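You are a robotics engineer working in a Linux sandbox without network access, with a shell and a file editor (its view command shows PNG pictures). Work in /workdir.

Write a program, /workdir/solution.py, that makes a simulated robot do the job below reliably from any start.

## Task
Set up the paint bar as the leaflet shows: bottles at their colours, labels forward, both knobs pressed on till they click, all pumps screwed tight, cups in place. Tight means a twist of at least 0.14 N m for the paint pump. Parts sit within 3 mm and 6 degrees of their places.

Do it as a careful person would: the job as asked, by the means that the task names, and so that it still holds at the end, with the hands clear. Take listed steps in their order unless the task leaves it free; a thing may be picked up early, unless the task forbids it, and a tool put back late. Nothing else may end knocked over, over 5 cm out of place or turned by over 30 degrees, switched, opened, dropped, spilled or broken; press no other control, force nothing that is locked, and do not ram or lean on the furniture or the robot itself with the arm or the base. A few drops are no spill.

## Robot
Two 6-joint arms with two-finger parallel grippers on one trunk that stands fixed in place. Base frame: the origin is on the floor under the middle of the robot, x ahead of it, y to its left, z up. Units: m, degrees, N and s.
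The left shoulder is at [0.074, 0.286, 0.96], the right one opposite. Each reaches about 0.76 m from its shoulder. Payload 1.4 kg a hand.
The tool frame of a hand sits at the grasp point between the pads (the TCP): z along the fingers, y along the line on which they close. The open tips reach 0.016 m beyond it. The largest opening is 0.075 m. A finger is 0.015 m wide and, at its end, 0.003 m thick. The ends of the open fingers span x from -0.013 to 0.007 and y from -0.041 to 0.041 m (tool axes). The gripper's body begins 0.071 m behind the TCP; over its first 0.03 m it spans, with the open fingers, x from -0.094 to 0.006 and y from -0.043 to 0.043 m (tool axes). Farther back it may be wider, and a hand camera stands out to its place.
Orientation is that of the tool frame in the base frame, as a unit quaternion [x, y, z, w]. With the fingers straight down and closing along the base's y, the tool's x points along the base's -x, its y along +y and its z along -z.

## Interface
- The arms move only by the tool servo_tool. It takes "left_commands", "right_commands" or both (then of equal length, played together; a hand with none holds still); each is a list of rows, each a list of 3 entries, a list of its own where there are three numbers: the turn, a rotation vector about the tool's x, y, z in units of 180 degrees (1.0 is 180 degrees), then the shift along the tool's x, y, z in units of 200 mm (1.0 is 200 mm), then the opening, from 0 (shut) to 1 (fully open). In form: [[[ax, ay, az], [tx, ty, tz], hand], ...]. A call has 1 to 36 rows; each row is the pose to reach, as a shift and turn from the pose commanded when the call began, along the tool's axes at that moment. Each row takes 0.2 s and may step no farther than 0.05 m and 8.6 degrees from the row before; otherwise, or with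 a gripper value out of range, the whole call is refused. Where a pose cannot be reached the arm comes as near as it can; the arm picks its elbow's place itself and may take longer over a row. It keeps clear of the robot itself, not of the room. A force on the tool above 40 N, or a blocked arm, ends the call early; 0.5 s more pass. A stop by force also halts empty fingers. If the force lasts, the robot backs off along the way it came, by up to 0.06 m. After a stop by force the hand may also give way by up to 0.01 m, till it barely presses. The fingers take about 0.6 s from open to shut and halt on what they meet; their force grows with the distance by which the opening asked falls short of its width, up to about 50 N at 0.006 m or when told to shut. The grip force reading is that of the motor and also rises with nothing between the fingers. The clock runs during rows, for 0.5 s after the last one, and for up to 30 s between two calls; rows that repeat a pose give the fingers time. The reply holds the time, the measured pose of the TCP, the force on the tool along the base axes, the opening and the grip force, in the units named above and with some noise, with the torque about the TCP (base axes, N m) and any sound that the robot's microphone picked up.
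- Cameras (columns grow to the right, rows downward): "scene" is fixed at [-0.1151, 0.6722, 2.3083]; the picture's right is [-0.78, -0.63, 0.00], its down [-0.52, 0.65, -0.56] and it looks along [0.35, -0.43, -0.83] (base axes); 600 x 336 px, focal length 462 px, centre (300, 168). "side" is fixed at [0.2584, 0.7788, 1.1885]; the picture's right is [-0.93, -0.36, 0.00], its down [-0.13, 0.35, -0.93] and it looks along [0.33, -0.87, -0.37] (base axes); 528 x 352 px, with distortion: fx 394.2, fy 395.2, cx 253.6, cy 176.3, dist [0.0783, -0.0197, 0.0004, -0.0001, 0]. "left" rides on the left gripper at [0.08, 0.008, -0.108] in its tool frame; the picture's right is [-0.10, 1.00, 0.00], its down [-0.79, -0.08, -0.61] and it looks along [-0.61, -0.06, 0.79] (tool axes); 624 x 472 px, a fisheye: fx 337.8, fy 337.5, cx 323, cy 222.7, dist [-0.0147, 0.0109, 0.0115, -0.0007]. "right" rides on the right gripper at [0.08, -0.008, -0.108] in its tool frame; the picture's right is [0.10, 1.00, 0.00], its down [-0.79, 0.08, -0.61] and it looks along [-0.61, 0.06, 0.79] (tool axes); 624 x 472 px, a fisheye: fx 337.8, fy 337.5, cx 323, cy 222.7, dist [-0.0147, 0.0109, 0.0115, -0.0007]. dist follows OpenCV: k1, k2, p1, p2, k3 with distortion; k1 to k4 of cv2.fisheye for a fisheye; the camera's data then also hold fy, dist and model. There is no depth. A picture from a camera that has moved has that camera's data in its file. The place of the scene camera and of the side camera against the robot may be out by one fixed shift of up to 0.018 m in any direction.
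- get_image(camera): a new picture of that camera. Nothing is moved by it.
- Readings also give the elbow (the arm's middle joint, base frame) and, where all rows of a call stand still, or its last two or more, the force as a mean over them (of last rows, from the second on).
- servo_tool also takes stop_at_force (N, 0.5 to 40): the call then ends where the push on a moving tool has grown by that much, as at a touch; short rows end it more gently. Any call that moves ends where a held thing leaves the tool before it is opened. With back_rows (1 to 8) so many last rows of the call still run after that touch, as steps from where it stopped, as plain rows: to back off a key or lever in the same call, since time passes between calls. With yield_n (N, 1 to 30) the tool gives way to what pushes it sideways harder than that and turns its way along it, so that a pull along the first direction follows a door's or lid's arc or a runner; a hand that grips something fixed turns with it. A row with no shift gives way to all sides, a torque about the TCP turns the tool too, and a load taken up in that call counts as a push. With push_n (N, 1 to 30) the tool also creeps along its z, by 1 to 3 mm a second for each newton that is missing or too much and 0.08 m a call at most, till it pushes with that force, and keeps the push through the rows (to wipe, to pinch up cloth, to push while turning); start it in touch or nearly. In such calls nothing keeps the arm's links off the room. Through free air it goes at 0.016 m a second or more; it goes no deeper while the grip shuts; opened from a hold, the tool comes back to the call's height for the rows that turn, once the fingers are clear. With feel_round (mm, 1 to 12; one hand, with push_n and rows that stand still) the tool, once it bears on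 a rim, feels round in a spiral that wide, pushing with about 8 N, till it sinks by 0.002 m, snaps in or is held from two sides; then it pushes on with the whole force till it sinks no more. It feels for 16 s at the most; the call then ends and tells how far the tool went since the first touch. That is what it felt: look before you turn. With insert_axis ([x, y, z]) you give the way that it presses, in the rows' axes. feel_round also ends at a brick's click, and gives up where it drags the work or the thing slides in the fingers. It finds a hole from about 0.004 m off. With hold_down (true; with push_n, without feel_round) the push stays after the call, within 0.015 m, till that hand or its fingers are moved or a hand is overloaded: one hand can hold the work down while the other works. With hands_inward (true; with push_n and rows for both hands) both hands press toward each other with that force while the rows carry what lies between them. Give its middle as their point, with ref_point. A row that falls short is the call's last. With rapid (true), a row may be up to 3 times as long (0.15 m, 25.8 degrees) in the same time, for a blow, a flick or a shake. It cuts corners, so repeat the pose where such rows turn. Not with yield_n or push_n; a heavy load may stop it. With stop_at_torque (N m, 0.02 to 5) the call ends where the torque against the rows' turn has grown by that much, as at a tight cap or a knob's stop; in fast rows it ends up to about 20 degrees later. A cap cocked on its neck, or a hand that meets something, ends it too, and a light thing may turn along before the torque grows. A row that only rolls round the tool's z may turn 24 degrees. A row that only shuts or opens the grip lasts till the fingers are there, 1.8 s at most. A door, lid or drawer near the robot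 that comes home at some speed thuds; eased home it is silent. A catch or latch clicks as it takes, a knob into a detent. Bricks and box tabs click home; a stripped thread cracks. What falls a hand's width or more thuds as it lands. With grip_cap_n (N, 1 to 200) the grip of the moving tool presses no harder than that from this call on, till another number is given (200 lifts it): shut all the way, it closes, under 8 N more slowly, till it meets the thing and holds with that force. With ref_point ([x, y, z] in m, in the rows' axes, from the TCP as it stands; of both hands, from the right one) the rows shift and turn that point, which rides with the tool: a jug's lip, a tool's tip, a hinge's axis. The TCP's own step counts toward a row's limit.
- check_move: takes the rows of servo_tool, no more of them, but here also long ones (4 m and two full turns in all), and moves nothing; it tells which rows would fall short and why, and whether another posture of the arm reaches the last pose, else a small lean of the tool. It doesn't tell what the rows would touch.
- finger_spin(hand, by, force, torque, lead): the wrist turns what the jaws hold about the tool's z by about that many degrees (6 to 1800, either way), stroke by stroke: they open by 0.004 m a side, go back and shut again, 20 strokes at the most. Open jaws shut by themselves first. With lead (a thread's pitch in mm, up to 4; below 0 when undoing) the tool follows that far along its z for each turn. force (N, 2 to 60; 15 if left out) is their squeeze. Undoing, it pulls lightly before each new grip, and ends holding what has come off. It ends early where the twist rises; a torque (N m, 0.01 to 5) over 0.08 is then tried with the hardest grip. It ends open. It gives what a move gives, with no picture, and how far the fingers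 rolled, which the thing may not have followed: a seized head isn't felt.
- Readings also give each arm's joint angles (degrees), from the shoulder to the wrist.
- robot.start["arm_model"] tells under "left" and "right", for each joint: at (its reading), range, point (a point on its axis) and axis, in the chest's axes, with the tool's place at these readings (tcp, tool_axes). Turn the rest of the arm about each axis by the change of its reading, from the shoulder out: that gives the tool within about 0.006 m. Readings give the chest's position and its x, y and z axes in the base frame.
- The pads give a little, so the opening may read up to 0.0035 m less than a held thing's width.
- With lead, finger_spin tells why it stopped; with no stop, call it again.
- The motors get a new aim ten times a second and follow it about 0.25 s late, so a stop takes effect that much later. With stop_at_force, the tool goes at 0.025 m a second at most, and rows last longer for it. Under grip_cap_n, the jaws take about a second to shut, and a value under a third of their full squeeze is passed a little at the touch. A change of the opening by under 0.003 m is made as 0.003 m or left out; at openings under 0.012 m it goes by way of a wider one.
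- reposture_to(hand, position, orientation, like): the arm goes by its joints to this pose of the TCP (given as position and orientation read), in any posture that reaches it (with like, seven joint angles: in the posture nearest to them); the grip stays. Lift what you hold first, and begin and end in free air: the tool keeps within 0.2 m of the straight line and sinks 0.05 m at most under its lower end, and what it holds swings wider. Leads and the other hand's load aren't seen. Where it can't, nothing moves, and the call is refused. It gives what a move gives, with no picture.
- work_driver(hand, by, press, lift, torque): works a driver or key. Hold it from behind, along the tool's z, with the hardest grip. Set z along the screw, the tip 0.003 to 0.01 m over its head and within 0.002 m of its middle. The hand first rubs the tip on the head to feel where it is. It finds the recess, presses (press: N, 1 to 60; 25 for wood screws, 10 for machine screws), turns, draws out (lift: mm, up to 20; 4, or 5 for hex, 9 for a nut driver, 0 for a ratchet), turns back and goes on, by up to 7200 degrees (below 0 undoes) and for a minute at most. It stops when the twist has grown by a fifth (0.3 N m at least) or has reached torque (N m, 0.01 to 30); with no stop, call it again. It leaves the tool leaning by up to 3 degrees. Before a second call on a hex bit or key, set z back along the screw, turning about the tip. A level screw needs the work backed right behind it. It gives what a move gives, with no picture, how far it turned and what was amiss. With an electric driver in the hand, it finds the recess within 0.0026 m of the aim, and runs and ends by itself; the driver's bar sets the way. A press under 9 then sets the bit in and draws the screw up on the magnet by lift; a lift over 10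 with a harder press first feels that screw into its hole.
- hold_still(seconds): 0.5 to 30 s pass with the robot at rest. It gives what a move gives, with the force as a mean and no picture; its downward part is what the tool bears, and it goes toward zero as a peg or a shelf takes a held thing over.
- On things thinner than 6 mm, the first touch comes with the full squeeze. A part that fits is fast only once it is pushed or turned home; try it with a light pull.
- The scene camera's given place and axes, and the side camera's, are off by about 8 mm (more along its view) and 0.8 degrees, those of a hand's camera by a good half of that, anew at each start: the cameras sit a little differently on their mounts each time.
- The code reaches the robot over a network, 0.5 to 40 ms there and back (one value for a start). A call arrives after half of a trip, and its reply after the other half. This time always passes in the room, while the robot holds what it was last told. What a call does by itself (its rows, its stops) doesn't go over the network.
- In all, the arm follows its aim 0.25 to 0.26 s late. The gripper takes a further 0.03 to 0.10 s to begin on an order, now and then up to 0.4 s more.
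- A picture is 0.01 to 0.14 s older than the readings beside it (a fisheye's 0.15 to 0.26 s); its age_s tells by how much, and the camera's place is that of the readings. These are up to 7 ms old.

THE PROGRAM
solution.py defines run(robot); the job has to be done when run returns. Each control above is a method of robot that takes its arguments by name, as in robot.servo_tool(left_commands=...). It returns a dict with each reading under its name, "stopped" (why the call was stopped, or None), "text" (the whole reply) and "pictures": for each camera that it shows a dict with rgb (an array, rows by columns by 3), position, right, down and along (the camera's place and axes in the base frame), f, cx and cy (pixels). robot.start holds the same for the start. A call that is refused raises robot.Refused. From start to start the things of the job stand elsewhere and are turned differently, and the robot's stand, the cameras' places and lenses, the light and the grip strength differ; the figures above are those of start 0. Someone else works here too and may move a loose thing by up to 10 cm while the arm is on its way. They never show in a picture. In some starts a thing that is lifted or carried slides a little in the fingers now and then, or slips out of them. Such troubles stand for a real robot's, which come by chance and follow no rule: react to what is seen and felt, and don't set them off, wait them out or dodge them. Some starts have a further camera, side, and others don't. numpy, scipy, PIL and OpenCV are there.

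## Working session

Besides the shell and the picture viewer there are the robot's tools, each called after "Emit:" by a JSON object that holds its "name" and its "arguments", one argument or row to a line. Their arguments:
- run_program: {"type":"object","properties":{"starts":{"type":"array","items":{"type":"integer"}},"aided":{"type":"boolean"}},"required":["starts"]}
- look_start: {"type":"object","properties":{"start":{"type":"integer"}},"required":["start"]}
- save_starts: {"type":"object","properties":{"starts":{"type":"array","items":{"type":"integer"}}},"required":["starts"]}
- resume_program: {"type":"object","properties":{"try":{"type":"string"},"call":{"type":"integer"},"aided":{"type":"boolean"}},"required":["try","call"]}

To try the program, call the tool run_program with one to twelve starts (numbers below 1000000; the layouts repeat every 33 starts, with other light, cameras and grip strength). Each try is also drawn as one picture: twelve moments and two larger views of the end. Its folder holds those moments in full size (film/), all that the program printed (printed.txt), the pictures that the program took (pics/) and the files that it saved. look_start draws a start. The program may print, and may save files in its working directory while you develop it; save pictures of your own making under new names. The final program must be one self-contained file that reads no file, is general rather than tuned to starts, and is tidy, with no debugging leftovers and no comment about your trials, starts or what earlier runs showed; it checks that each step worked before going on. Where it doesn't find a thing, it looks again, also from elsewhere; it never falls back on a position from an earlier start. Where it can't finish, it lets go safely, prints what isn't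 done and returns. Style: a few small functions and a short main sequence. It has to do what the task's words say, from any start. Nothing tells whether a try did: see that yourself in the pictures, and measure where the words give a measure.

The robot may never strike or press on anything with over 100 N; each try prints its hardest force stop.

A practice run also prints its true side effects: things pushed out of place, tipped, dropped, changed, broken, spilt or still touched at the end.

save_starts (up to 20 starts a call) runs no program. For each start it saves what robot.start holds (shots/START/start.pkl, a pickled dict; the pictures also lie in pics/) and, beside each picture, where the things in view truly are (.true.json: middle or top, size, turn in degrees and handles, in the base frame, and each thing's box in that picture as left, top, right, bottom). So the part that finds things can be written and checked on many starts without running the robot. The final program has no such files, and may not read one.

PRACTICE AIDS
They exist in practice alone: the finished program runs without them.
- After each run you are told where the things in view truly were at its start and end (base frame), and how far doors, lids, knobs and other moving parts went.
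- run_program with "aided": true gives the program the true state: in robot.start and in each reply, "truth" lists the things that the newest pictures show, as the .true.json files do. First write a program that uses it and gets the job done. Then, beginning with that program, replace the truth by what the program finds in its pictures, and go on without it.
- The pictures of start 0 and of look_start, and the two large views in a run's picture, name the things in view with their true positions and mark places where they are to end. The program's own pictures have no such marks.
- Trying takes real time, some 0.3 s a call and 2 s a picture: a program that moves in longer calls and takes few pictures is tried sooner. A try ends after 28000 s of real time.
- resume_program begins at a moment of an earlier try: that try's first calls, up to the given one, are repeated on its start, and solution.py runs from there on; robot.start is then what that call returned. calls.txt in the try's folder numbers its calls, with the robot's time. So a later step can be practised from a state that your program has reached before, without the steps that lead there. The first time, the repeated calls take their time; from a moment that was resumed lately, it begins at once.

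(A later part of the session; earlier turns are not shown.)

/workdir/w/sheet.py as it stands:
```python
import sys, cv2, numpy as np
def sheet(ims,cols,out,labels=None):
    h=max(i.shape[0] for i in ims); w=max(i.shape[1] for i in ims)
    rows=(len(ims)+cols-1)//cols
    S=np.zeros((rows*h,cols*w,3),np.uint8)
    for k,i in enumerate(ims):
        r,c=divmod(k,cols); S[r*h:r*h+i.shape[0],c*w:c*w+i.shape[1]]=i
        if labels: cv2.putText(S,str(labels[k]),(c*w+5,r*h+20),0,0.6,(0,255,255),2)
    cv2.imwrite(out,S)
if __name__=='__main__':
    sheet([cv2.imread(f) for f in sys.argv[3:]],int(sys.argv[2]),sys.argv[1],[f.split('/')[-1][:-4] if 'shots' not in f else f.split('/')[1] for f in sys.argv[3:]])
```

```bash
cd /workdir; cat src/70_planning.py
```

```text
# ---------------------------------------------------------------- planning

Plan = namedtuple("Plan", "cost arm grip place")
NO_PLAN = Plan(np.inf, None, None, None)
TRAVEL = np.array([3, 3, 2, 1.5, 1, 1])  # How much a turn of each joint counts.


def strain(arm, qs):
    """A cost for coming near the joints' ends, and for leaning far out."""
    room = arm.joints.room(qs)
    return np.where(room > rad(3), 0.12 / np.maximum(room, 0.01) + 2 * np.maximum(qs[..., 1] - rad(48), 0), np.inf)


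def tightness(arm, solids, qs, widths):
    """A cost for coming near the solids; the finger tips may come nearest. The narrowest ways are a last resort."""
    centres, radii = arm.balls(qs, widths)
    allowance = np.minimum(0.002 + 0.11 * norm(centres[..., :1, :] - centres, axis=-1), 0.018)
    allowance[..., len(FINGER_BALLS):2 * len(FINGER_BALLS)] = allowance[..., :len(FINGER_BALLS)]
    share = (clearance(solids, centres, radii) / allowance).min(-1)
    return np.where(share > 0.15, 1 / np.clip(share, 0.15, 2) + 5 * (share < 0.4), np.inf)


def rate(world, arm, thing, places, grips, lift, enough=150):
    """What it costs to take or put the thing at each place with each grip: (places, grips). The lift is a height or a shift.
    The likeliest grips are rated first, till enough good ones are found."""
    tools, solids, lift = places[:, None] @ grips["pose"], world.obstacles(thing, *world.arms), lift if np.ndim(lift) else UP * lift
    widths = np.stack([grips[key] for key in ("opening", "opening", "width", "width")], 1)

    def postures(pairs):
        T = tools[tuple(pairs.T)]
        return arm.joints.solve(np.stack([T, T @ BACK_OFF, shifted(T, lift), shifted(T, lift / 2)], 1))

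    outermost = hand_balls(grips["opening"])[:, OUTERMOST]
    lowest = ((outermost[..., :3] * tools[..., None, 2, :3]).sum(-1) - outermost[..., 3]).min(-1) + tools[..., 2, 3]
    pairs = np.argwhere((lowest > TABLE) & (arm.joints.room(arm.joints.solve(tools)) > 0))
    qs, (strains, rated) = postures(pairs), np.full((2, len(places), len(grips)), np.inf)
    strains[tuple(pairs.T)] = strain(arm, qs).max(-1) + np.where(abs(qs - qs[:, :1]).max((-1, -2)) < 1, 0, np.inf)
    pairs = np.stack(np.broadcast_arrays(np.arange(len(places)), np.argsort(strains + grips["cost"], 1).T), -1).reshape(-1, 2)
    pairs = pairs[np.isfinite(strains[tuple(pairs.T)])]
    for _ in range(20):
        part, pairs = np.split(pairs[(rated < 6).sum(1)[pairs[:, 0]] < max(enough / len(places), 4)], [300])
        if len(part):
            rated[tuple(part.T)] = strains[tuple(part.T)] + tightness(arm, solids, postures(part), widths[part[:, 1]]).max(-1)
    return rated


def pick_lift(thing):
    """The shift by which a thing is first raised: a pump that hangs or leans is drawn out along its tube."""
    if thing.name == "pump" and lean(thing.pose) < 1:
        return 0.125 * thing.pose[:3, 2]
    return UP * (0.01 if thing.name in ("pump", "knob") else 0.03)


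def own_costs(world, grips):
    """After a setback chance has a say, so that the same grip is not tried over and over."""
    return grips["cost"] + 0.7 * min(world.setbacks, 3) * world.rng.random(len(grips))


def taking_costs(world, arm, thing, grips):
    """Grips cost more if they swing the thing down onto the table, or are like those already tried in this step."""
    taken = as_taken(grips)
    swung = thing.pose @ taken["pose"] @ inv(grips["pose"])
    sunk = TABLE - (swung[:, 2, :3] @ thing.shape.skin[::7].T).min(1) - swung[:, 2, 3]
    tried = sum(norm((thing.pose @ grips["pose"] - tool)[:, :3] * (1, 1, 1, 20), axis=(1, 2)) < 0.7 for tool in world.tried)
    return rate(world, arm, thing, thing.pose[None], taken, pick_lift(thing))[0] + own_costs(world, grips) + 150 * sunk.clip(0) + 2.5 * tried


def ways_to_lay(thing, strict):
    """How a thing may be put down. One that lies keeps the same side up.
    A pump lies with its spout aside, but unless this is strict, it may be laid so that it rolls over."""
    roll = np.arctan2(thing.pose[2, 1], -thing.pose[2, 0])
    if thing.name == "pump":
        return lying(0) @ at(yaw=rad([-61, 61, np.sign(roll) * np.clip(abs(deg(roll)), 61, 120)] if strict else np.arange(61, 300, 17)))
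    if lean(thing.pose) < 0.5:
        return np.array([group[0] for group in thing.kind.rests])
    rolls = at(yaw=[np.round(roll / rad(90)) * rad(90) if thing.name in COLOURS else roll]) if lean(thing.pose) < 2.5 else turns(4)
    return np.concatenate([group[0] @ rolls for group in thing.kind.rests + thing.kind.fallen[:1]])


def free_places(world, thing, keep_out=(), strict=True, count=1500, tries=15000):
    """Random poses in which the thing could rest on the table or a tray, well clear of the others."""
    rng, shape, middle, rests = world.rng, thing.shape, world.base.pose[1, 3], ways_to_lay(thing, strict)
    yaws = np.where(rng.random(tries) < 0.25, rng.choice((0, np.pi), tries), rng.uniform(-np.pi, np.pi, tries))
    places = at(world.edge + rng.uniform(0.04, 0.32, tries), middle + rng.uniform(-0.5, 0.5, tries), 0, yaws) @ rng.choice(rests, tries)
    skins = apply(places, shape.skin[::1 + len(shape.skin) // 40])
    floors = world.floor(np.concatenate([skins + (x, y, 0) for x, y in ((0.012, 0.012), (-0.012, -0.012))], 1))
    level = (np.ptp(floors, axis=1) == 0) & (skins[..., 0].min(1) > world.edge + 0.02) & (abs(skins[..., 1] - middle).max(1) < 0.52)
    places = shifted(places[level], np.outer(floors[level, 0] - apply(places[level], shape.skin)[..., 2].min(1), UP))
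    solids = world.solids(thing, *world.arms, *world.named("left tray", "right tray"))
    return places[clearance([*solids, *keep_out], apply(places, shape.skin[::1 + len(shape.skin) // 60])).min(1) > 0.018][:count]


def best_of(costs, count):
    return np.argsort(costs)[:min(count, np.isfinite(costs).sum())]


def assorted(world, costs, count):
    """So many of the cheaper choices, but not all alike."""
    return best_of(costs + np.where(costs > np.sort(costs)[:count // 3].max(), world.rng.uniform(0, 2.5, len(costs)), 0), count)


def plans(world, thing, places, lift, final):
    """The best way to bring the thing to each of the places in one go."""
    found = [Plan(np.inf, None, None, place) for place in places]
    for arm in world.arms if found else ():
        grips = GRIPS[thing.name][GRIPS[thing.name]["final"] >= final]
        taking = taking_costs(world, arm, thing, grips)
        if len(some := assorted(world, taking, 150 if final else 45)):
            costs = rate(world, arm, thing, places, grips[some], lift) + taking[some]
            if final:  # A long roll of the wrist makes for a high and roundabout way.
                rolls = arm.joints.solve(np.r_[[thing.pose], places][:, None] @ grips["pose"][some])[..., 5]
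                costs += (abs(rolls[1:] - rolls[0]) - rad(80)).clip(0, 1.2)
            found = [Plan(row.min(), arm, grips[some[row.argmin()]], old.place) if row.min() < old.cost else old
                     for row, old in zip(costs, found)]
    return found


def prospects(world, thing, places, goals, lift, final):
    """What it would cost to bring the thing to a goal from each of the places. A poor place counts by how like a good one it is."""
    onward, grips = np.full(len(places), 20.0), GRIPS[thing.name][GRIPS[thing.name]["final"] >= final]
    for arm in world.arms:
        putting = rate(world, arm, thing, goals, grips, lift, 1500).min(0) + grips["cost"]
        if len(some := assorted(world, putting, 300)) > 2:
            onward = np.minimum(onward, np.sort(rate(world, arm, thing, places, grips[some], 0.03) + putting[some], 1)[:, 2])
    poses = (places[:, :3] * (1, 0, 3, 10)).reshape(len(places), -1)
    return np.minimum(onward, (onward + 6 + cdist(poses, poses)).min(1))


def plan_move(world, thing, seats, lift, fair):
    """The best way to bring the thing to one of its seats or, if that costs more than is fair, to a place from
    which it can get there. Tells also whether it is the former."""
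    direct = min(plans(world, thing, seats, lift, True), key=lambda plan: plan.cost)
    if direct.cost < fair:
        return direct, True
    free = free_places(world, thing)
    steps = sorted(plans(world, thing, free, 0.03, False), key=lambda plan: (not plan.arm, plan.cost > 7))
    steps = steps[:240] + steps[240:][-80:]
    if not any(plan.arm for plan in steps):
        return direct, True
    places, standing = np.array([plan.place for plan in steps]), free[lean(free) < 0.5]
    totals = prospects(world, thing, places, seats[::1 + len(seats) // 12], lift, True)
    if thing.name in TOPPLING and lean(thing.pose) > 0.5 and len(standing):
        totals = np.minimum(totals, 3 + prospects(world, thing, places, standing[:40], 0.03, False))
    totals += [max(plan.cost / 2, 1.5 * plan.cost - 7) for plan in steps]
    return (direct, True) if direct.cost < totals.min() + 1 else (steps[totals.argmin()], False)


def plan_stroke(world, thing, grips, way, lift):
    """The grip with which the thing can be moved farthest along a way from where it is, and that part of the way."""
    best = NO_PLAN
    for arm in world.arms:
        some = grips[assorted(world, rate(world, arm, thing, thing.pose[None], grips, lift)[0] + grips["cost"], 60)]
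        shut = some.copy()
        shut["opening"] = some["width"]
        ending, passing = (rate(world, arm, thing, way, each, 0.01, np.inf) for each in (some, shut))
        passing[1:][abs(np.diff(arm.joints.solve(way[:, None] @ some["pose"]), axis=0)).max(-1) > 0.4] = np.inf
        fits = np.logical_and.accumulate(passing < 4) & (ending < 4)
        costs = np.where(fits, np.arange(len(way))[::-1, None] + own_costs(world, some) + ending + ending[0], np.inf)[1:]
        if costs.size and costs.min() < best.cost:
            last, grip = np.unravel_index(costs.argmin(), costs.shape)
            best = Plan(costs.min(), arm, some[grip], way[:last + 2])
    return best


class Router:
    """Finds a way for an arm between two postures, by straight legs between a few stops; with a load, in the given grip."""

    def __init__(self, world, arm, ends, load, grip):
        self.arm, self.rng, self.solids = arm, world.rng, world.obstacles(arm, load)
        self.ends, self.edge, self.load, self.grip, self.margin = np.array(ends), world.edge, load, grip, 0.02
        self.level = load and load.name not in ("knob", "pump") and lean(self.carried(self.ends)).max() < 0.5
        self.end_centres, radii = self.balls(self.ends)
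        self.end_room = clearance(self.solids, self.end_centres, radii)

    def carried(self, qs):
        return self.arm.joints.place(qs) @ inv(self.grip["pose"])

    def upright(self, qs):
        """The nearest joint readings at which the load does not lean."""
        axis = self.carried(qs)[..., :3, 2]
        turn = unit(np.cross(axis, UP)) * np.arccos(np.clip(axis[..., 2:], -1, 1))
        return self.arm.joints.solve(nudged(self.arm.joints.place(qs), np.concatenate([turn, 0 * turn], -1)))

    def balls(self, qs):
        if not self.load:
            return self.arm.balls(qs)
        (centres, radii), skin = self.arm.balls(qs, self.grip["width"]), self.load.shape.skin[::1 + len(self.load.shape.skin) // 90]
        return np.concatenate([centres, apply(self.carried(qs), skin)], 1), np.r_[radii, 0 * skin[:, 0]]

    def free(self, qs):
        """Whether the postures keep a margin, which may shrink towards what the two ends have."""
        centres, radii = self.balls(qs)
        near_ends = np.minimum(0.7 * self.end_room, self.end_room - 0.002) + 7 * self.margin * norm(centres[:, None] - self.end_centres, axis=-1)
        fits = (clearance(self.solids, centres, radii) > np.minimum(near_ends.min(1), self.margin)).all(1)
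        return fits & (self.arm.joints.room(qs) > min(rad(1), self.arm.joints.room(self.ends).min() - 0.01))

    def passable(self, path):
        return len(path) > 1 and abs(np.diff(path, axis=0)).max() < 0.25 and self.free(path[::4]).all() and self.free(path).all()

    def leg(self, a, b):
        path = np.linspace(a, b, int(abs(b - a) @ (30, 30, 22, 14, 10, 8)) + 3)
        if self.level:
            level, shares = self.upright(path), np.linspace(0, 1, len(path))[:, None]
            path = level + (1 - shares) * (a - level[0]) + shares * (b - level[-1])
        return path[1:] if self.passable(path) else None

    def stops(self, count):
        """The two ends, postures raised and drawn back from them, such postures at random in between, and the arm's last stops."""
        def raised(qs, up, back):
            tools = self.arm.joints.place(qs)
            inward = unit((shoulder(self.arm.side) - tools[:, :3, 3]) * (1, 1, 0))
            return shifted(tools, UP * up + inward * back)

        near = [raised(self.ends, up, back) for up in (0.04, 0.08, 0.13) for back in (0, up / 2)]
        near += [self.arm.joints.place(self.ends) @ at(z=-back) for back in (0.04, 0.09)]
        near += [shifted(raised(self.ends, 0.015, 0), aside) for aside in self.rng.normal(size=(count // 12, 3)) * (0.06, 0.06, 0)]
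        shares, scatter, up, back = self.rng.uniform((-0.3, 0.02, -0.05, -0.05), (1.3, 0.6, 0.28, 0.15), (count, 1, 4)).transpose(2, 0, 1)
        drawn = self.ends[0] + shares.clip(0, 1) * (self.ends[1] - self.ends[0]) + self.rng.normal(size=(count, 6)) * scatter ** 2
        qs = np.r_[self.arm.joints.solve(np.concatenate([*near, raised(drawn, up.clip(0), back.clip(0))])), self.arm.stops]
        qs = self.upright(qs) if self.level else qs
        return np.r_[self.ends, qs[self.free(qs)]]

    def low_stops(self, count):
        """Postures that hold the load just over the higher end, near the straight way and turned part of the way."""
        first, last = self.carried(self.ends)
        along, turned, up = self.rng.random((3, count))
        middle = self.carried(self.ends.mean(0))
        turn = wrap(heading(middle) - heading(first)) + wrap(heading(last) - heading(middle))
        spots = first[:2, 3] + np.outer(along, (last - first)[:2, 3]) + self.rng.normal(size=(count, 2)) * 0.05
        poses = at(*spots.T, max(first[2, 3], last[2, 3]) + 0.05 * up, heading(first) + turn * turned)
        qs = self.arm.joints.solve(poses @ self.grip["pose"])
        return qs[self.free(qs)]

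    def risks(self, qs):
        """A load is best carried low, and over the table."""
        if not self.load:
            return np.zeros(len(qs))
        x, _, z = np.moveaxis(apply(self.carried(qs), self.load.shape.centre), -1, 0)
        lowest = apply(self.carried(self.ends), self.load.shape.centre)[:, 2].min() - 0.01
        return 10 * (z - lowest).clip(0) + 40 * (self.edge + 0.04 - x).clip(0) + 3 * (self.edge + 0.16 - x).clip(0)

    def ease(self, legs):
        """Bends the legs, bit by bit, to lessen the risks."""
        path = np.concatenate([self.ends[:1], *legs])
        shares = np.linspace(0, 1, len(path))

        def costs(paths):
            steps = np.diff(paths, axis=-2)
            pinched = (rad(8) - self.arm.joints.room(paths)).clip(0)
            return (self.risks(paths) + 8 * pinched).mean(-1) + 0.01 * len(path) * ((steps * TRAVEL) ** 2).sum((-1, -2))

        for _ in range(70):
            first, last = np.sort(self.rng.uniform(-0.25, 1.25, 2)).clip(0, 1)
            bump = np.sin(np.pi * ((shares - first) / (last - first + 1e-9)).clip(0, 1))[:, None] ** 2
            steps = self.rng.normal(size=(12, 1, 6)) * (0, 0, 0.6, 0.04, 0.03, 0.04) * (last - first) * self.rng.random((12, 1, 1))
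            variants = self.arm.joints.solve(np.array([nudged(self.carried(path), bump * step) for step in steps]) @ self.grip["pose"])
            gains = costs(variants) - costs(path)
            for variant in variants[best_of(np.where(gains < 0, gains, np.inf), 3)]:
                if self.passable(variant[bump[:, 0] > 1e-6]):
                    path = variant
                    break
        return np.split(path[1:], np.cumsum([len(leg) for leg in legs[:-1]], dtype=int))

    def link(self, stops, power, tries):
        """The cheapest chain of free legs through the stops. The higher the power, the shorter the legs that are tried first."""
        lengths, legs = cdist(*[stops * TRAVEL] * 2) ** power * (1 + np.add.outer(*[self.risks(stops)] * 2)) + 0.6, {}
        for _ in range(tries):
            before, way = dijkstra(lengths, indices=1, return_predecessors=True)[1], [0]
            while before[way[-1]] >= 0:
                way.append(before[way[-1]])
            pairs = list(zip(way, way[1:]))
            for pair in pairs:
                if pair not in legs:
                    legs[pair] = self.leg(*stops[list(pair)])
                if legs[pair] is None:
                    lengths[pair] = np.inf
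                    lengths[[k for k in pair if k > 1]] *= 1.04
                    lengths = np.maximum(lengths, lengths.T)
                    break
            else:
                self.arm.stops = np.r_[stops[way[1:-1]], self.arm.stops][:12]
                return [legs[pair] for pair in pairs]

    def route(self):
        """The legs of a way, if there is one. The margin is narrowed only as far as need be."""
        if self.level and (legs := self.link(np.r_[self.stops(36), self.low_stops(900)[:70]], 1.4, 250)):
            return legs
        for count, self.margin, power in ((30, 0.022, 1.1), (120, 0.018, 1.4), (180, 0.011, 2), (360, 0.006, 2)):
            stops = self.stops(max(count, 120) if self.load else count)
            if legs := self.link(stops, power, 4 * max(count, len(stops))):
                return legs


def leaves_room(world, arm, qs, other_qs):
    """Whether the postures keep clear of the room and of the other arm in its postures, truly and as the robot reads them."""
    other = world.other(arm)
    truly = [(Balls(*other.balls(q)), np.eye(4)) for q in other_qs] + world.obstacles(*world.arms)
    read = [(Balls(*arm_balls(other.side, q, other.width)), np.eye(4)) for q in other_qs]
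    return np.minimum(clearance(truly, *arm.balls(qs)), clearance(read, *arm_balls(arm.side, qs, arm.width))).min(1) > 0.026


def viewpoints(world, arm, points, solids, liking, other_qs):
    """Joint readings from which the arm's camera sees the points well, the best first.
    liking(sights, distances) gives a cost for the directions and lengths of the lines of sight."""
    azimuth, tilt, roll, distance = grid(rad(np.arange(0, 360, 20)), rad([0, 20, 40, 60]), rad(np.arange(-90, 91, 45)), (0.17, 0.22, 0.28, 0.36))
    tools = tool_pose(np.zeros(3), azimuth, tilt, roll)
    sights = tools[:, :3, :3] @ unit(np.array([-0.25, 0, 1]))
    eyes = points.mean(0) - distance[:, None] * sights
    qs = arm.joints.solve(shifted(tools, eyes - apply(tools, arm.camera.local[:3, 3])))
    costs = 0.3 * strain(arm, qs) + 3 * arm.joints.overreach(qs) + liking(sights, distance) + 0.05 * norm(qs - arm.joints.q, axis=1)
    some = best_of(costs, 400)
    some = some[leaves_room(world, arm, qs[some], [world.other(arm).joints.q, *other_qs])][:40]
    hidden = np.array([1 - unhidden(eyes[k], points, solids).mean() for k in some])
    return qs[some[np.argsort(costs[some] + 4 * hidden)]]
```

```bash
cd /workdir/w; ls *.py | tr '\n' ' ' | cut -c1-1500; echo; cat build.py; cat debug.py 2>/dev/null | head -150; cat vis.py | head -40
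```

```text
_p.py build.py camfit.py crop.py cs.py dev.py dry.py dsum.py e1.py e2.py e3.py e4.py e5.py e6.py e7.py ed.py errfit.py errfit2.py final_027.py fr1.py fr2.py fr3.py fr4.py fr5.py fr6.py fr7.py fr8.py gauge.py gview.py h.py kin.py kn.py kn2.py kn3.py meas.py ortho.py p1.py p2.py p3.py p4.py p5.py p6.py p_body.py plan2d.py rs.py sfm.py sheet.py sol.py solution_033.py stats0.py sup.py sv.py t1.py t10.py t100.py t101.py t102.py t103.py t104.py t105.py t106.py t107.py t108.py t109.py t11.py t110.py t111.py t112.py t113.py t114.py t115.py t116.py t117.py t118.py t119.py t12.py t13.py t14.py t15.py t16.py t17.py t18.py t19.py t2.py t20.py t21.py t22.py t23.py t24.py t25.py t26.py t27.py t3.py t30.py t31.py t32.py t33.py t34.py t4.py t40.py t41.py t42.py t43.py t44.py t45.py t46.py t47.py t48.py t49.py t5.py t50.py t6.py t60.py t61.py t62.py t63.py t64.py t65.py t66.py t67.py t68.py t69.py t7.py t70.py t71.py t72.py t73.py t74.py t75.py t76.py t8.py t80.py t81.py t82.py t83.py t84.py t85.py t86.py t87.py t88.py t89.py t9.py t90.py t91.py t92.py t93.py truth.py tw.py up.py vis.py why.py 

import glob, re
def source(upto='99'): return ''.join(open(f).read() for f in sorted(glob.glob('/workdir/src/*.py')) if f.split('/')[-1][:2]<=upto)
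if __name__=='__main__':
    import sys
    s=source()
    if sys.argv[1]!='final': s='''__name__ = 'sol'
import sys
class _M:
    def __getattr__(s, n):
        if n not in globals(): raise AttributeError(n)
        return globals()[n]
sys.modules['sol'] = _M()
'''+s+open('/workdir/w/h.py').read()+open(sys.argv[1]).read()
    else:
        s = re.sub(r'(?m)^ +note\(.*\n', '', s).rstrip('\n') + '\n'
        assert 'note(' not in s and 'true_of' not in s
    compile(s,'solution.py','exec'); open('/workdir/solution.py','w').write(s)
import sys,pickle,os
os.environ.setdefault('OMP_NUM_THREADS','1')
sys.path.insert(0,'/workdir/w')
import build; exec(build.source())
from sheet import sheet
np.set_printoptions(suppress=True,linewidth=170,precision=2)
def picpose(p): return pose(np.array([p['right'],p['down'],p['along']]).T,p['position'])
def toolpose(r,s): return pose(Rotation.from_quat(r[s+'_orientation']).as_matrix(),r[s+'_position'])
def draw(view,items,scale=2,others=(),im=None):
    if im is None: im=cv2.resize(view.rgb[...,::-1],None,fx=scale,fy=scale,interpolation=cv2.INTER_CUBIC)
    for shape,T,col in items:
        px,n,pa,_=view.outline(shape,T,[o for o in others if o[1] is not T])
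        for p,d in zip(px,n):
            t=d[::-1]*[1,-1]*1.2; a,b=(((p+k*t+0.5)*scale-0.5)*16 for k in(1,-1))
            cv2.line(im,tuple(a.astype(int).tolist()),tuple(b.astype(int).tolist()),col,1,cv2.LINE_AA,4)
    return im
def tablecolour(rgb):
    x=rgb.reshape(-1,3)[::7].astype(float)+1; c=np.log(x); a=c[:,0]-c[:,1]; b=c[:,2]-c[:,1]
    g=np.log(rgb[395:465,260:360].reshape(-1,3).mean(0)+1); a0,b0=g[0]-g[1],g[2]-g[1]
    m=(abs(a-a0+0.11)<0.06)&(abs(b-b0+0.03)<0.08)&(x[:,1]>70)
    return np.median(x[m],0)
def truepose(t):
    n=t['name']; y=rad(t['yaw']); c=t['centre']
    if 'base' in n: return BASE,at(c[0],c[1],0.74,y)
    if 'bottle' in n and t['tilt']==0: return BOTTLES[n.split()[0]],at(c[0],c[1],c[2]-0.068,y)
    if 'rail' in n: return RAIL,at(c[0],c[1],c[2]-0.008,y)
    if 'plate' in n: return PLATE,at(c[0],c[1],c[2]-0.004,y)
    if 'cup' in n: return CUP,at(c[0],c[1],c[2]-0.016,y)
def skew(v): return np.cross(np.eye(3),v)
def camdoubt(v,T,a=0.05,d=0.012):
    G=np.eye(6); G[3:,:3]=-skew(T[:3,3]-v.camera[:3,3]); return G@np.diag([a]*3+[d]*3)**2@G.T+np.diag([0.01]*3+[0.002]*3)**2
def mkview(l):
    s=l['cam']; v=View(l['pic'],l['r'][s+'_width'],inv(toolpose(l['r'],s))@picpose(l['pic'])); v.camera=picpose(l['pic']); v.table=tablecolour(v.rgb); return v
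def refine(make,p0,obs,fixed=(),it=4,sig=2.0,prior=None):
    """obs: list of [view,T,others]; shape parameters (mm) with every view's pose free"""
    names=[k for k in p0 if k not in fixed]; p=dict(p0)
    for _ in range(it):
        S=make(**p); A=np.eye(len(names))/sig**2; b=np.array([p0[k]-p[k] for k in names])/sig**2; rs=[]
        Ss=[make(**{**p,k:p[k]+1e-3}) for k in names]
        for o in obs:
```

```bash
cd /workdir/w; cat h.py; sed -n 40,80p vis.py; cat dry.py; cat ed.py; sed -n 1,125p ../src/30_views.py
```

```text
# ---- dev harness
import os, pickle, time, sys, traceback
np.set_printoptions(suppress=True, linewidth=170, precision=1)
for _v in list(globals().values()):
    if isinstance(_v, type) and _v.__module__ == '<run_path>': _v.__module__ = 'sol'
START = int(os.getcwd().split('start')[-1].split('_')[0])
class Spy:
    def __init__(s, robot, n=0): s.r, s.start, s.n, s.t, s.truth, s.f = robot, robot.start, n, robot.start.get('t', 0), robot.start.get('truth', []), open('log.txt', 'w')
    def __getattr__(s, name):
        if name == 'Refused': return s.r.Refused
        def call(**k):
            r = getattr(s.r, name)(**k); s.n += 1; s.t = r.get('t', s.t); s.last = r
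            if r.get('truth'): s.truth = r['truth']
            side = 'left' if 'left_commands' in k or k.get('hand') == 'left' else 'right'
            if name == 'servo_tool': FR.append((side, k[side + '_commands'], read_tool(r, side), r.get('stopped'), r[side + '_contact_force'], r[side + '_ft_torque'], dict(CTX)))
            if name == 'get_image': s.f.write(f"{s.n} pic {k['camera']}\n")
            else:
                extra = ' '.join(l for l in r['text'].split('\n') if l and not l.startswith(('left', 'right', 'chest', 't:', 'truth', '{', ' ', 'stopped')))[:400]
                s.f.write(f"{s.n} t={s.t:.1f} {name[:6]} {side[0]} rows={len(k.get(side + '_commands', []))} {({a: b for a, b in k.items() if 'commands' not in a}) or ''} p={1e3 * np.array(r[side + '_position'])} F={r[side + '_contact_force']} M={r[side + '_ft_torque']} w={1e3 * r[side + '_width']:.1f} {(r.get('stopped') or '')[:70]} {extra}\n")
            s.f.flush(); return r
        return call
def say(*a):
    print(*a); SPY.f.write('## ' + ' '.join(map(str, a)) + '\n')
def note(*a): SPY.f.write('#  ' + ' '.join(map(str, a)) + '\n')
def save(world, tag, loud=True):
    for a in world.arms: a.robot = None
    pickle.dump((world, SPY.n), open(f'ck_{tag}.pkl', 'wb'))
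    for a in world.arms: a.robot = SPY
    pickle.dump(FR, open('fr.pkl', 'wb')); note(f'[{tag}] call {SPY.n} t={SPY.t:.0f} cpu={time.process_time():.0f}')
    if loud: print(f'{tag[:2]}{SPY.n}', end=' ')
def begin(robot):
    """A fresh world, or the one saved at the moment that is resumed (named in /workdir/w/resume.txt)."""
    global SPY
    if robot.start.get('t', 0) < 1:
        SPY = Spy(robot); FR.append({s: read_tool(robot.start, s) for s in SIDES}); return World(SPY)
    class U(pickle.Unpickler):
        def find_class(s, m, n): return globals()[n] if n in globals() and not m.startswith(('numpy', 'scipy')) else super().find_class(m, n)
    world, n = U(open(dict(l.split() for l in open('/workdir/w/resume.txt'))[str(START)], 'rb')).load(); SPY = Spy(robot, n)
    world.tried = []; [setattr(a, "stops", np.zeros((0, 6))) for a in world.arms]
    for a in world.arms: a.robot = SPY
    for t in world.known: t.kind = KINDS[t.name]; t.shape = t.kind.shape
    return world
def true_of(world, thing):
    """The truth entry nearest to a thing, and the belief's error against the base (mm, base axes)."""
    B = [t for t in SPY.truth if 'base' in t['name']]
    m = [t for t in SPY.truth if thing.name in t['name'] and (thing.name != 'cup' or 'rail' not in t['name'])]
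    if not B or not m: return None
    TB = at(*B[0]['centre'][:2], B[0]['foot_top_z'][0], rad(B[0]['yaw'])); mine = apply(inv(world.base.pose), thing.middle)
    t = min(m, key=lambda t: norm(apply(inv(TB), np.array(t['centre'])) - mine)); c = apply(inv(TB), np.array(t['centre']))
    return f"{thing.name} true {1e3 * c} yaw {wrap(t['yaw'] - B[0]['yaw'], 360):.0f} tilt {t['tilt']} z {t['foot_top_z']} | mine {1e3 * mine} yaw {deg(heading(inv(world.base.pose) @ thing.pose)):.1f} tilt {deg(lean(thing.pose)):.1f}"
_match, _look, FOUND = World.match, World.look, []
def _m(self, view, thing, slips=(0,)):
    global VIEW; VIEW = view; before = thing.pose; f = _match(self, view, thing, slips); FOUND.append((thing, f, before)); return f
def _l(self, arm, *things):
    FOUND.clear(); state = pickle.dumps([(t.name, t.pose, self.belief.doubt(t.slope(t.pose[:3, 3]) - arm.camera.slope(t.pose[:3, 3]))) for t in self.things]); r = _look(self, arm, *things); v = VIEW
    pickle.dump((v.rgb, v.free, v.dist, v.focal, v.middle, v.table, v.camera, [(t.name, t.pose) for t in self.things], state, [(b.centres, b.radii) for b, _ in v.screens], arm.pose, arm.width), open(f'v_{SPY.n}.pkl', 'wb'))
    note('look', SPY.n, arm.side[0], ' '.join('%s %.2f/%d%s(%.0f)' % (t.name[:3], f.support, f.count, '' if t.proved_by(f) else '!', 1e3 * norm(gap(b, f.pose)[3:])) for t, f, b in FOUND if f.count and (t in things or t.missed or t.parent)))
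    return r
World.match, World.look = _m, _l
_follow, FR, CTX = Arm.follow, [], {}
def _f(self, path, pace=0.04, push=None, spot=None):
    CTX.update(load=self.load and (self.load.name, self.load.local), push=push, aim=path[-1]); n = SPY.n
    try: _follow(self, path, pace, push, spot)
    finally:
        CTX.clear(); g = gap(forward(self.side, path[-1]), forward(self.side, self.joints.q))
        if SPY.n > n: SPY.f.seek(SPY.f.tell() - 1); SPY.f.write(f" err={1e3 * g[3:]} {deg(norm(g[:3])):.1f} {'' if push is None else 'P%s' % push}\n")
Arm.follow = _f
        for o in obs:
            v,T,oth=o; D=np.diag(prior or [0.01]*3+[0.002]*3)**2; f=fit(v,S,T,D,oth); o[1]=T=f.pose
            px,n,pa,J=v.outline(S,T,oth)
            if len(px)<20: continue
            off,m=v.edges_near(px,n,pa,3); w=m*np.exp(-off**2/2/0.9**2); k=w.argmax(1); r=off[np.arange(len(k)),k]; w=w.max(1)
            Q=[]
            for S2 in Ss:
                p2=v.outline(S2,T,oth)[0]
                if len(p2)!=len(px): break
                Q.append(((p2-px)*n).sum(1)/1e-3)
            else:
                Q=np.array(Q).T; N=np.linalg.inv(J.T*w@J+np.linalg.inv(D)); Qp=Q-J@N@(J.T*w@Q); A+=Q.T*w@Qp; b+=Qp.T@(w*r); rs.append((w@r**2,w.sum(),len(w)))
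        d=np.linalg.solve(A,b)
        for k,x in zip(names,d): p[k]+=x
    rs=np.sum(rs,0); print('rms %.2f support %.2f'%(np.sqrt(rs[0]/rs[1]),rs[1]/rs[2]),' '.join('%s=%.2f(%.2f)'%(k,p[k],e) for k,e in zip(names,np.sqrt(np.diag(np.linalg.inv(A))))))
    return p
def joints(side,a):
    a=rad(a); s=-SIDES[side]; return np.array([s*a[0],a[1],a[3],a[4],s*(a[5]-np.pi/2),s*a[6]])
def gravity(side,q,load=0):
    A,P,T=chain(side,q); tau=np.zeros((len(q),6))
    for j,m,c in [(1,1.4,(P[:,1]+P[:,2])/2),(2,1.0,(P[:,2]+P[:,3])/2),(3,.45,(P[:,3]+P[:,4])/2),(4,.35,P[:,4]),(5,.75,(T@[-.04,0,-.1,1])[:,:3]),(5,load,T[:,:3,3])]:
        tau[:,:j+1]+=(np.cross(c[:,None]-P,[0,0,-9.8*m])*A).sum(2)[:,:j+1]
    return tau
def load(st,run='007'):
    import truth
    S=pickle.load(open(f'/workdir/shots/{st}/start.pkl','rb')); L=pickle.load(open(f'/workdir/runs/{run}_start{st}/log.pkl','rb')); C=pickle.load(open('/workdir/w/cams7.pkl','rb'))[st]
    views=[]
    for l,(c,tab,ok) in zip(L,C):
        v=mkview(l); v.read=v.camera; v.camera=c; v.table=tab; v.ok=ok; v.side=l['cam']; views.append(v)
    return S,views,[x for x in map(truepose,truth.things(st)) if x]

class U(pickle.Unpickler):
    def find_class(s,m,n): return globals()[n] if m in('sol','vis') else super().find_class(m,n)
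def ck(run,st,tag):
    W,n=U(open(f'/workdir/runs/{int(run):03d}_start{st}/ck_{tag}.pkl','rb')).load()
    for t in W.known: t.kind=KINDS[t.name]; t.shape=t.kind.shape
    return W
# kinematic dry run, no pictures
from t12 import *
import vis
class Dry:
    Refused=KeyboardInterrupt
    def __init__(s,W): s.W=W; s.t=0; s.n=0; s.st={a.side:[forward(a.side,a.joints.q),a.width] for a in W.arms}; s.width=None; s.twist=0
    def reply(s):
        r={'stopped':None}
        for k,(T,w) in s.st.items(): r.update({k+'_position':T[:3,3],k+'_orientation':Rotation.from_matrix(T[:3,:3]).as_quat(),k+'_width':w,k+'_contact_force':[0,0,0],k+'_ft_torque':[0,0,s.twist],k+'_grasp_force':0,'heard':'snap'})
        return r
    def servo_tool(s,**k):
        for side in SIDES:
            if rows:=k.get(side+'_commands'):
                assert len(rows)<=36; P=np.array([np.eye(4)]+[pose(Rotation.from_rotvec(np.pi*np.array(r[0])).as_matrix(),0.2*np.array(r[1])) for r in rows]); g=gap(P[:-1],P[1:])
                assert norm(g[:,:3],axis=1).max()<rad(8.6) and norm(g[:,3:],axis=1).max()<0.05,(deg(norm(g[:,:3],axis=1).max()),norm(g[:,3:],axis=1).max())
                s.st[side]=[s.st[side][0]@P[-1],rows[-1][2]*WIDEST or s.width]; s.t+=0.5+0.2*len(rows); s.n+=1
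        return s.reply()
vis.STIFFNESS=vis.STIFFNESS*1e3; vis.SLACK=vis.SLACK*1e-3; vis.SLACK_GAIN=vis.SLACK_GAIN*0; vis.true_of=lambda *a:0; vis.note=lambda *a:0
HOOK=[]
def dry(st):
    W=get(st)[0] if isinstance(st,int) else ck(*st); R=Dry(W)
    W.setbacks=0; W.tried=[]
    for a in W.arms: a.stops=np.zeros((0,6)); a.heard=[]; a.robot=R; a.order,a.slack,a.trim=a.joints.q,np.zeros(6),np.zeros(6)
    for t in W.things: t.kind=KINDS[t.name]; t.shape=t.kind.shape; t.missed=False; t.fast=False; t.snug=False
    def look(arm,*things):
        R.t+=0.7
        for t in things:
            if t.name in FACES: t.signs=np.eye(len(t.signs))[0]*2
        return list(things)
    W.look=look; return W,R
_reach=reach_for
def reach_for(world,plan,thing):
    plan.arm.robot.width=plan.grip['width']; OUT.append('%s:%s%.1f/t%d/w%d'%(thing.name[:2],plan.arm.side[0],plan.cost,deg(np.arccos(-(thing.pose@plan.grip['pose'])[2,2])),1e3*plan.grip['width'])); _reach(world,plan,thing)
vis.reach_for=reach_for; OUT=[]
_turn=turn_once
def turn_once(world,pump):
    z=pump.local[2,3]; _turn(world,pump); OUT[-1]='(%s%d)'%(OUT[-1][3],round((z-pump.local[2,3])/PITCH*360)); pump.fast=pump.local[2,3]<0.1447-0.0058
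vis.turn_once=turn_once
if __name__=='__main__':
    for st in sys.argv[1:]:
        W,R=dry(int(st) if st.isdigit() else st.split(':')); t=time.time(); OUT.clear()
        for seat in SEATS:
            try:
                W.tried=[]
                if not is_done(W,seat): install(W,seat)
            except Trouble as e:
                OUT.append(str(e).upper()); import traceback; OUT.append('<'.join(f.name for f in traceback.extract_tb(e.__traceback__)[:0:-1])); l,W.look=W.look,None; rb=[a.robot for a in W.arms]; [setattr(a,'robot',None) for a in W.arms]; pickle.dump(W,open(f'/tmp/dry{len(OUT)}.pkl','wb')) if 0 else None; W.look=l; [setattr(a,'robot',R) for a in W.arms]
                if HOOK: HOOK[0](W,e)
                for a in W.arms:
                    if a.load: a.load.put(W.base,W.base.pose@seat.poses[0],spread(1,1))
                    a.load=None; a.joints.stand_at(posture(a,*SURVEY[-1])); a.order=a.joints.q; R.st[a.side][0]=forward(a.side,a.order)
        print(st,' '.join(OUT),'| sim %.0f s, %d calls, cpu %.0f'%(R.t,R.n,time.time()-t),flush=True)
def sub(f,*pairs):
    p=f'/workdir/src/{f}.py'; s=open(p).read()
    for a,b in zip(pairs[::2],pairs[1::2]):
        assert s.count(a)==1,(f,s.count(a),a); s=s.replace(a,b)
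    open(p,'w').write(s)
def swap(f,start,end,new):
    p=f'/workdir/src/{f}.py'; s=open(p).read(); a=s.index(start); b=s.index(end,a+1) if end else len(s)
    open(p,'w').write(s[:a]+new+s[b:])
# ---------------------------------------------------------------- pictures

def hand_parts(width):
    """The corners of the hand's convex parts in the tool frame: three for each finger, then the body."""
    slices = ((0.016, -0.002, 0.003), (-0.010, -0.026, 0.007), (-0.035, -0.050, 0.017), (-0.058, -0.094, 0.024))
    rings = [[(x, y, z) for x in (back, 0.007) for y in (width / 2, width / 2 + thick)] for z, back, thick in slices]
    parts = [np.array(a + b) * [1, way, 1] for way in (1, -1) for a, b in zip(rings, rings[1:])]
    return parts + [np.stack(grid((-0.094, 0.006), (-0.048, 0, 0.048), (-0.057, -0.09, -0.13)), 1)]


class View:
    """A picture of a hand camera, with the camera's pose and a mask of what its own hand leaves free."""

    def __init__(self, picture, width, mount):
        self.rgb, self.dist = np.ascontiguousarray(picture["rgb"]), picture["dist"]
        self.focal, self.middle = np.array([picture["f"], picture["fy"]]), np.array([picture["cx"], picture["cy"]])
        self.camera, self.table = np.eye(4), np.full(3, 140.0)
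        self.free = self.voting = np.zeros(self.rgb.shape[:2], np.uint8)
        self.free[3:-3, 3:-3] = 1
        for part in hand_parts(width) if mount is not None else ():
            corners = apply(inv(mount), part)
            outline = cv2.convexHull(self.project((corners + corners[:, None]).reshape(-1, 3)).astype(np.int32))
            cv2.fillConvexPoly(self.free, outline, 0)
            cv2.polylines(self.free, [outline], True, 0, 7)

    def project(self, points):
        radius = np.hypot(points[..., 0], points[..., 1]) + 1e-9
        angle = np.minimum(np.arctan2(radius, points[..., 2]), 1.4)
        stretch = angle * np.polyval([*self.dist[::-1], 1], angle * angle) / radius
        return self.middle + self.focal * points[..., :2] * stretch[..., None]

    def pixels(self, points):
        return self.project(apply(inv(self.camera), points))

    def index(self, pixels):
        height, width = self.free.shape
        return np.clip(pixels[..., 1] + 0.5, 0, height - 1).astype(int), np.clip(pixels[..., 0] + 0.5, 0, width - 1).astype(int)

    def shows(self, pixels):
        return self.free[self.index(pixels)] > 0

    def sees(self, points, others):
        """Which of the points the picture shows, with these shapes at these poses in the way."""
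        seen = self.shows(self.pixels(points))
        seen[seen] = unhidden(self.camera[:3, 3], points[seen], others)
        return seen

    def colours(self, pixels):
        flat = pixels.reshape(len(pixels), -1, 2).astype(np.float32)
        found = cv2.remap(self.rgb, flat, None, cv2.INTER_LINEAR, borderMode=cv2.BORDER_REPLICATE)
        return found.reshape(pixels.shape[:-1] + (3,)).astype(np.float32)

    @cached_property
    def chances(self):
        """For each paint, how likely each pixel shows it (0 to 255, at half size)."""
        tints = tint(cv2.resize(self.rgb, None, fx=0.5, fy=0.5, interpolation=cv2.INTER_AREA) / np.float32(self.table), np.float32(1))
        likely = np.stack([(1 + strangeness(tints, k) / 8) ** -5.5 / PAINT_SPREAD[k].prod() for k in PAINT.values()], -1)
        return (255 * likely / (likely.sum(-1, keepdims=True) + 3)).astype(np.uint8)

    def explain(self, solids):
        """Keeps the pixels in which these shapes at these poses appear from voting."""
        self.voting = self.free.copy()
        for shape, T in solids:
            for prism in shape.solids:
                corners = apply(inv(self.camera) @ T, np.r_[prism.ring(prism.z0, 0.001), prism.ring(prism.z1, 0.001)])
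                if len(corners := corners[corners[:, 2] > 0.02]):
                    cv2.fillConvexPoly(self.voting, cv2.convexHull(self.project(corners).astype(np.int32)), 0)

    def votes(self, points, paints):
        """How well the picture agrees that the points have these paints, and whether it shows them at all."""
        rows, columns = self.index(self.pixels(points))
        shown = self.voting[rows, columns]
        return self.chances[rows // 2, columns // 2, paints] * shown / 255, shown

    def edges_near(self, pixels, normals, paints, reach):
        """The best edges across each normal: their offsets in pixels, and their merits from 0 to 1."""
        steps = np.arange(-reach - 3, reach + 4)
        line = pixels[:, None] + steps[:, None] * normals[:, None]
        sideways = np.array([-2.0, -1, 0, 1, 2])[:, None, None] * (normals[:, ::-1] * [1, -1])[:, None, None]
        colours = self.colours(line[:, None] + sideways).mean(1)
        change = norm(colours[:, 2:] - colours[:, :-2], axis=-1)
        before, here, after = change[:, 1:-3], change[:, 2:-2], change[:, 3:-1]
        inner, outer = tint(colours[:, 1:-5], self.table), tint(colours[:, 5:-1], self.table)
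        contrast = np.minimum(norm((inner - outer) * [2, 2, 1], axis=-1), 2.5 * here / (colours[:, 3:-3].mean(-1) + 25))
        merits = contrast ** 2 / (contrast ** 2 + 0.15 ** 2) * (here >= before) * (here > after) * self.shows(line[:, 3:-3])
        inside = np.minimum(strangeness(inner, paints[:, None]), strangeness(tint(colours[:, :-6], self.table), paints[:, None]))
        alike = np.exp(-norm((inner - outer)[..., :2], axis=-1) / 0.08)
        merits *= np.where(paints[:, None] < 0, 0.7, (1 - 0.5 * alike) / (1 + (inside / 14) ** 2))
        offsets = steps[3:-3] + np.clip((before - after) / (2 * (before + after - 2 * here) - 1e-6), -0.5, 0.5)
        best = np.argsort(-merits, 1)[:, :2 + reach // 4]
        return np.take_along_axis(offsets, best, 1), np.take_along_axis(merits, best, 1)

    def outline(self, shape, T, others=()):
        """The shape's visible edge points: pixels, normals, paints, and the shift along the normals for a nudge."""
        points, tangents, outwards, paints = shape.edges(apply(inv(T), self.camera[:3, 3]))
        seen = self.sees(apply(T, points), [(shape, T), *others])
        placed = apply(T, points[seen])
        pixels = self.pixels(placed)
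        slopes = (self.pixels(placed[:, None] + 1e-5 * np.eye(3)) - pixels[:, None]) / 1e-5
        along, out = (np.einsum("ni,nij->nj", v[seen] @ T[:3, :3].T, slopes) for v in (tangents, outwards))
        normals = unit(along)[:, ::-1] * [1, -1]
        normals *= np.where((normals * out).sum(1) < 0, -1, 1)[:, None]
        shifts = np.einsum("nij,nj->ni", slopes, normals)
        return pixels, normals, paints[seen], np.c_[np.cross(placed - T[:3, 3], shifts), shifts]


Fit = namedtuple("Fit", "pose information pull support count")
BLUR = 0.3


def best_step(offsets, merits, slopes, start, blur):
    """From many first guesses, the step that lays the outline on most edges."""
    tries, size = 40 if blur > 1 else 1, len(start)
    steps = start + np.random.default_rng(0).normal(size=(tries, size)) * np.linspace(0, 1.5, tries)[:, None]
    pairs = (slopes[:, :, None] * slopes[:, None]).reshape(len(slopes), -1)
    for width in np.geomspace(blur, 0.7, 9):
        near = merits * np.exp(-0.5 * ((offsets - ((steps - start) @ slopes.T)[..., None]) / width) ** 2)
        total = near.sum(-1) + 1e-9
        weights = np.minimum(total, 1) / (2 * width ** 2)
        aims = (near * offsets).sum(-1) / total + slopes @ start
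        steps = np.linalg.solve((weights @ pairs).reshape(-1, size, size) + np.eye(size), ((weights * aims) @ slopes)[..., None])[..., 0]
    best = np.argmax(near.max(-1).sum(1) - 0.5 * (steps ** 2).sum(1))
    return steps[best], near[best].max(-1), aims[best]
```

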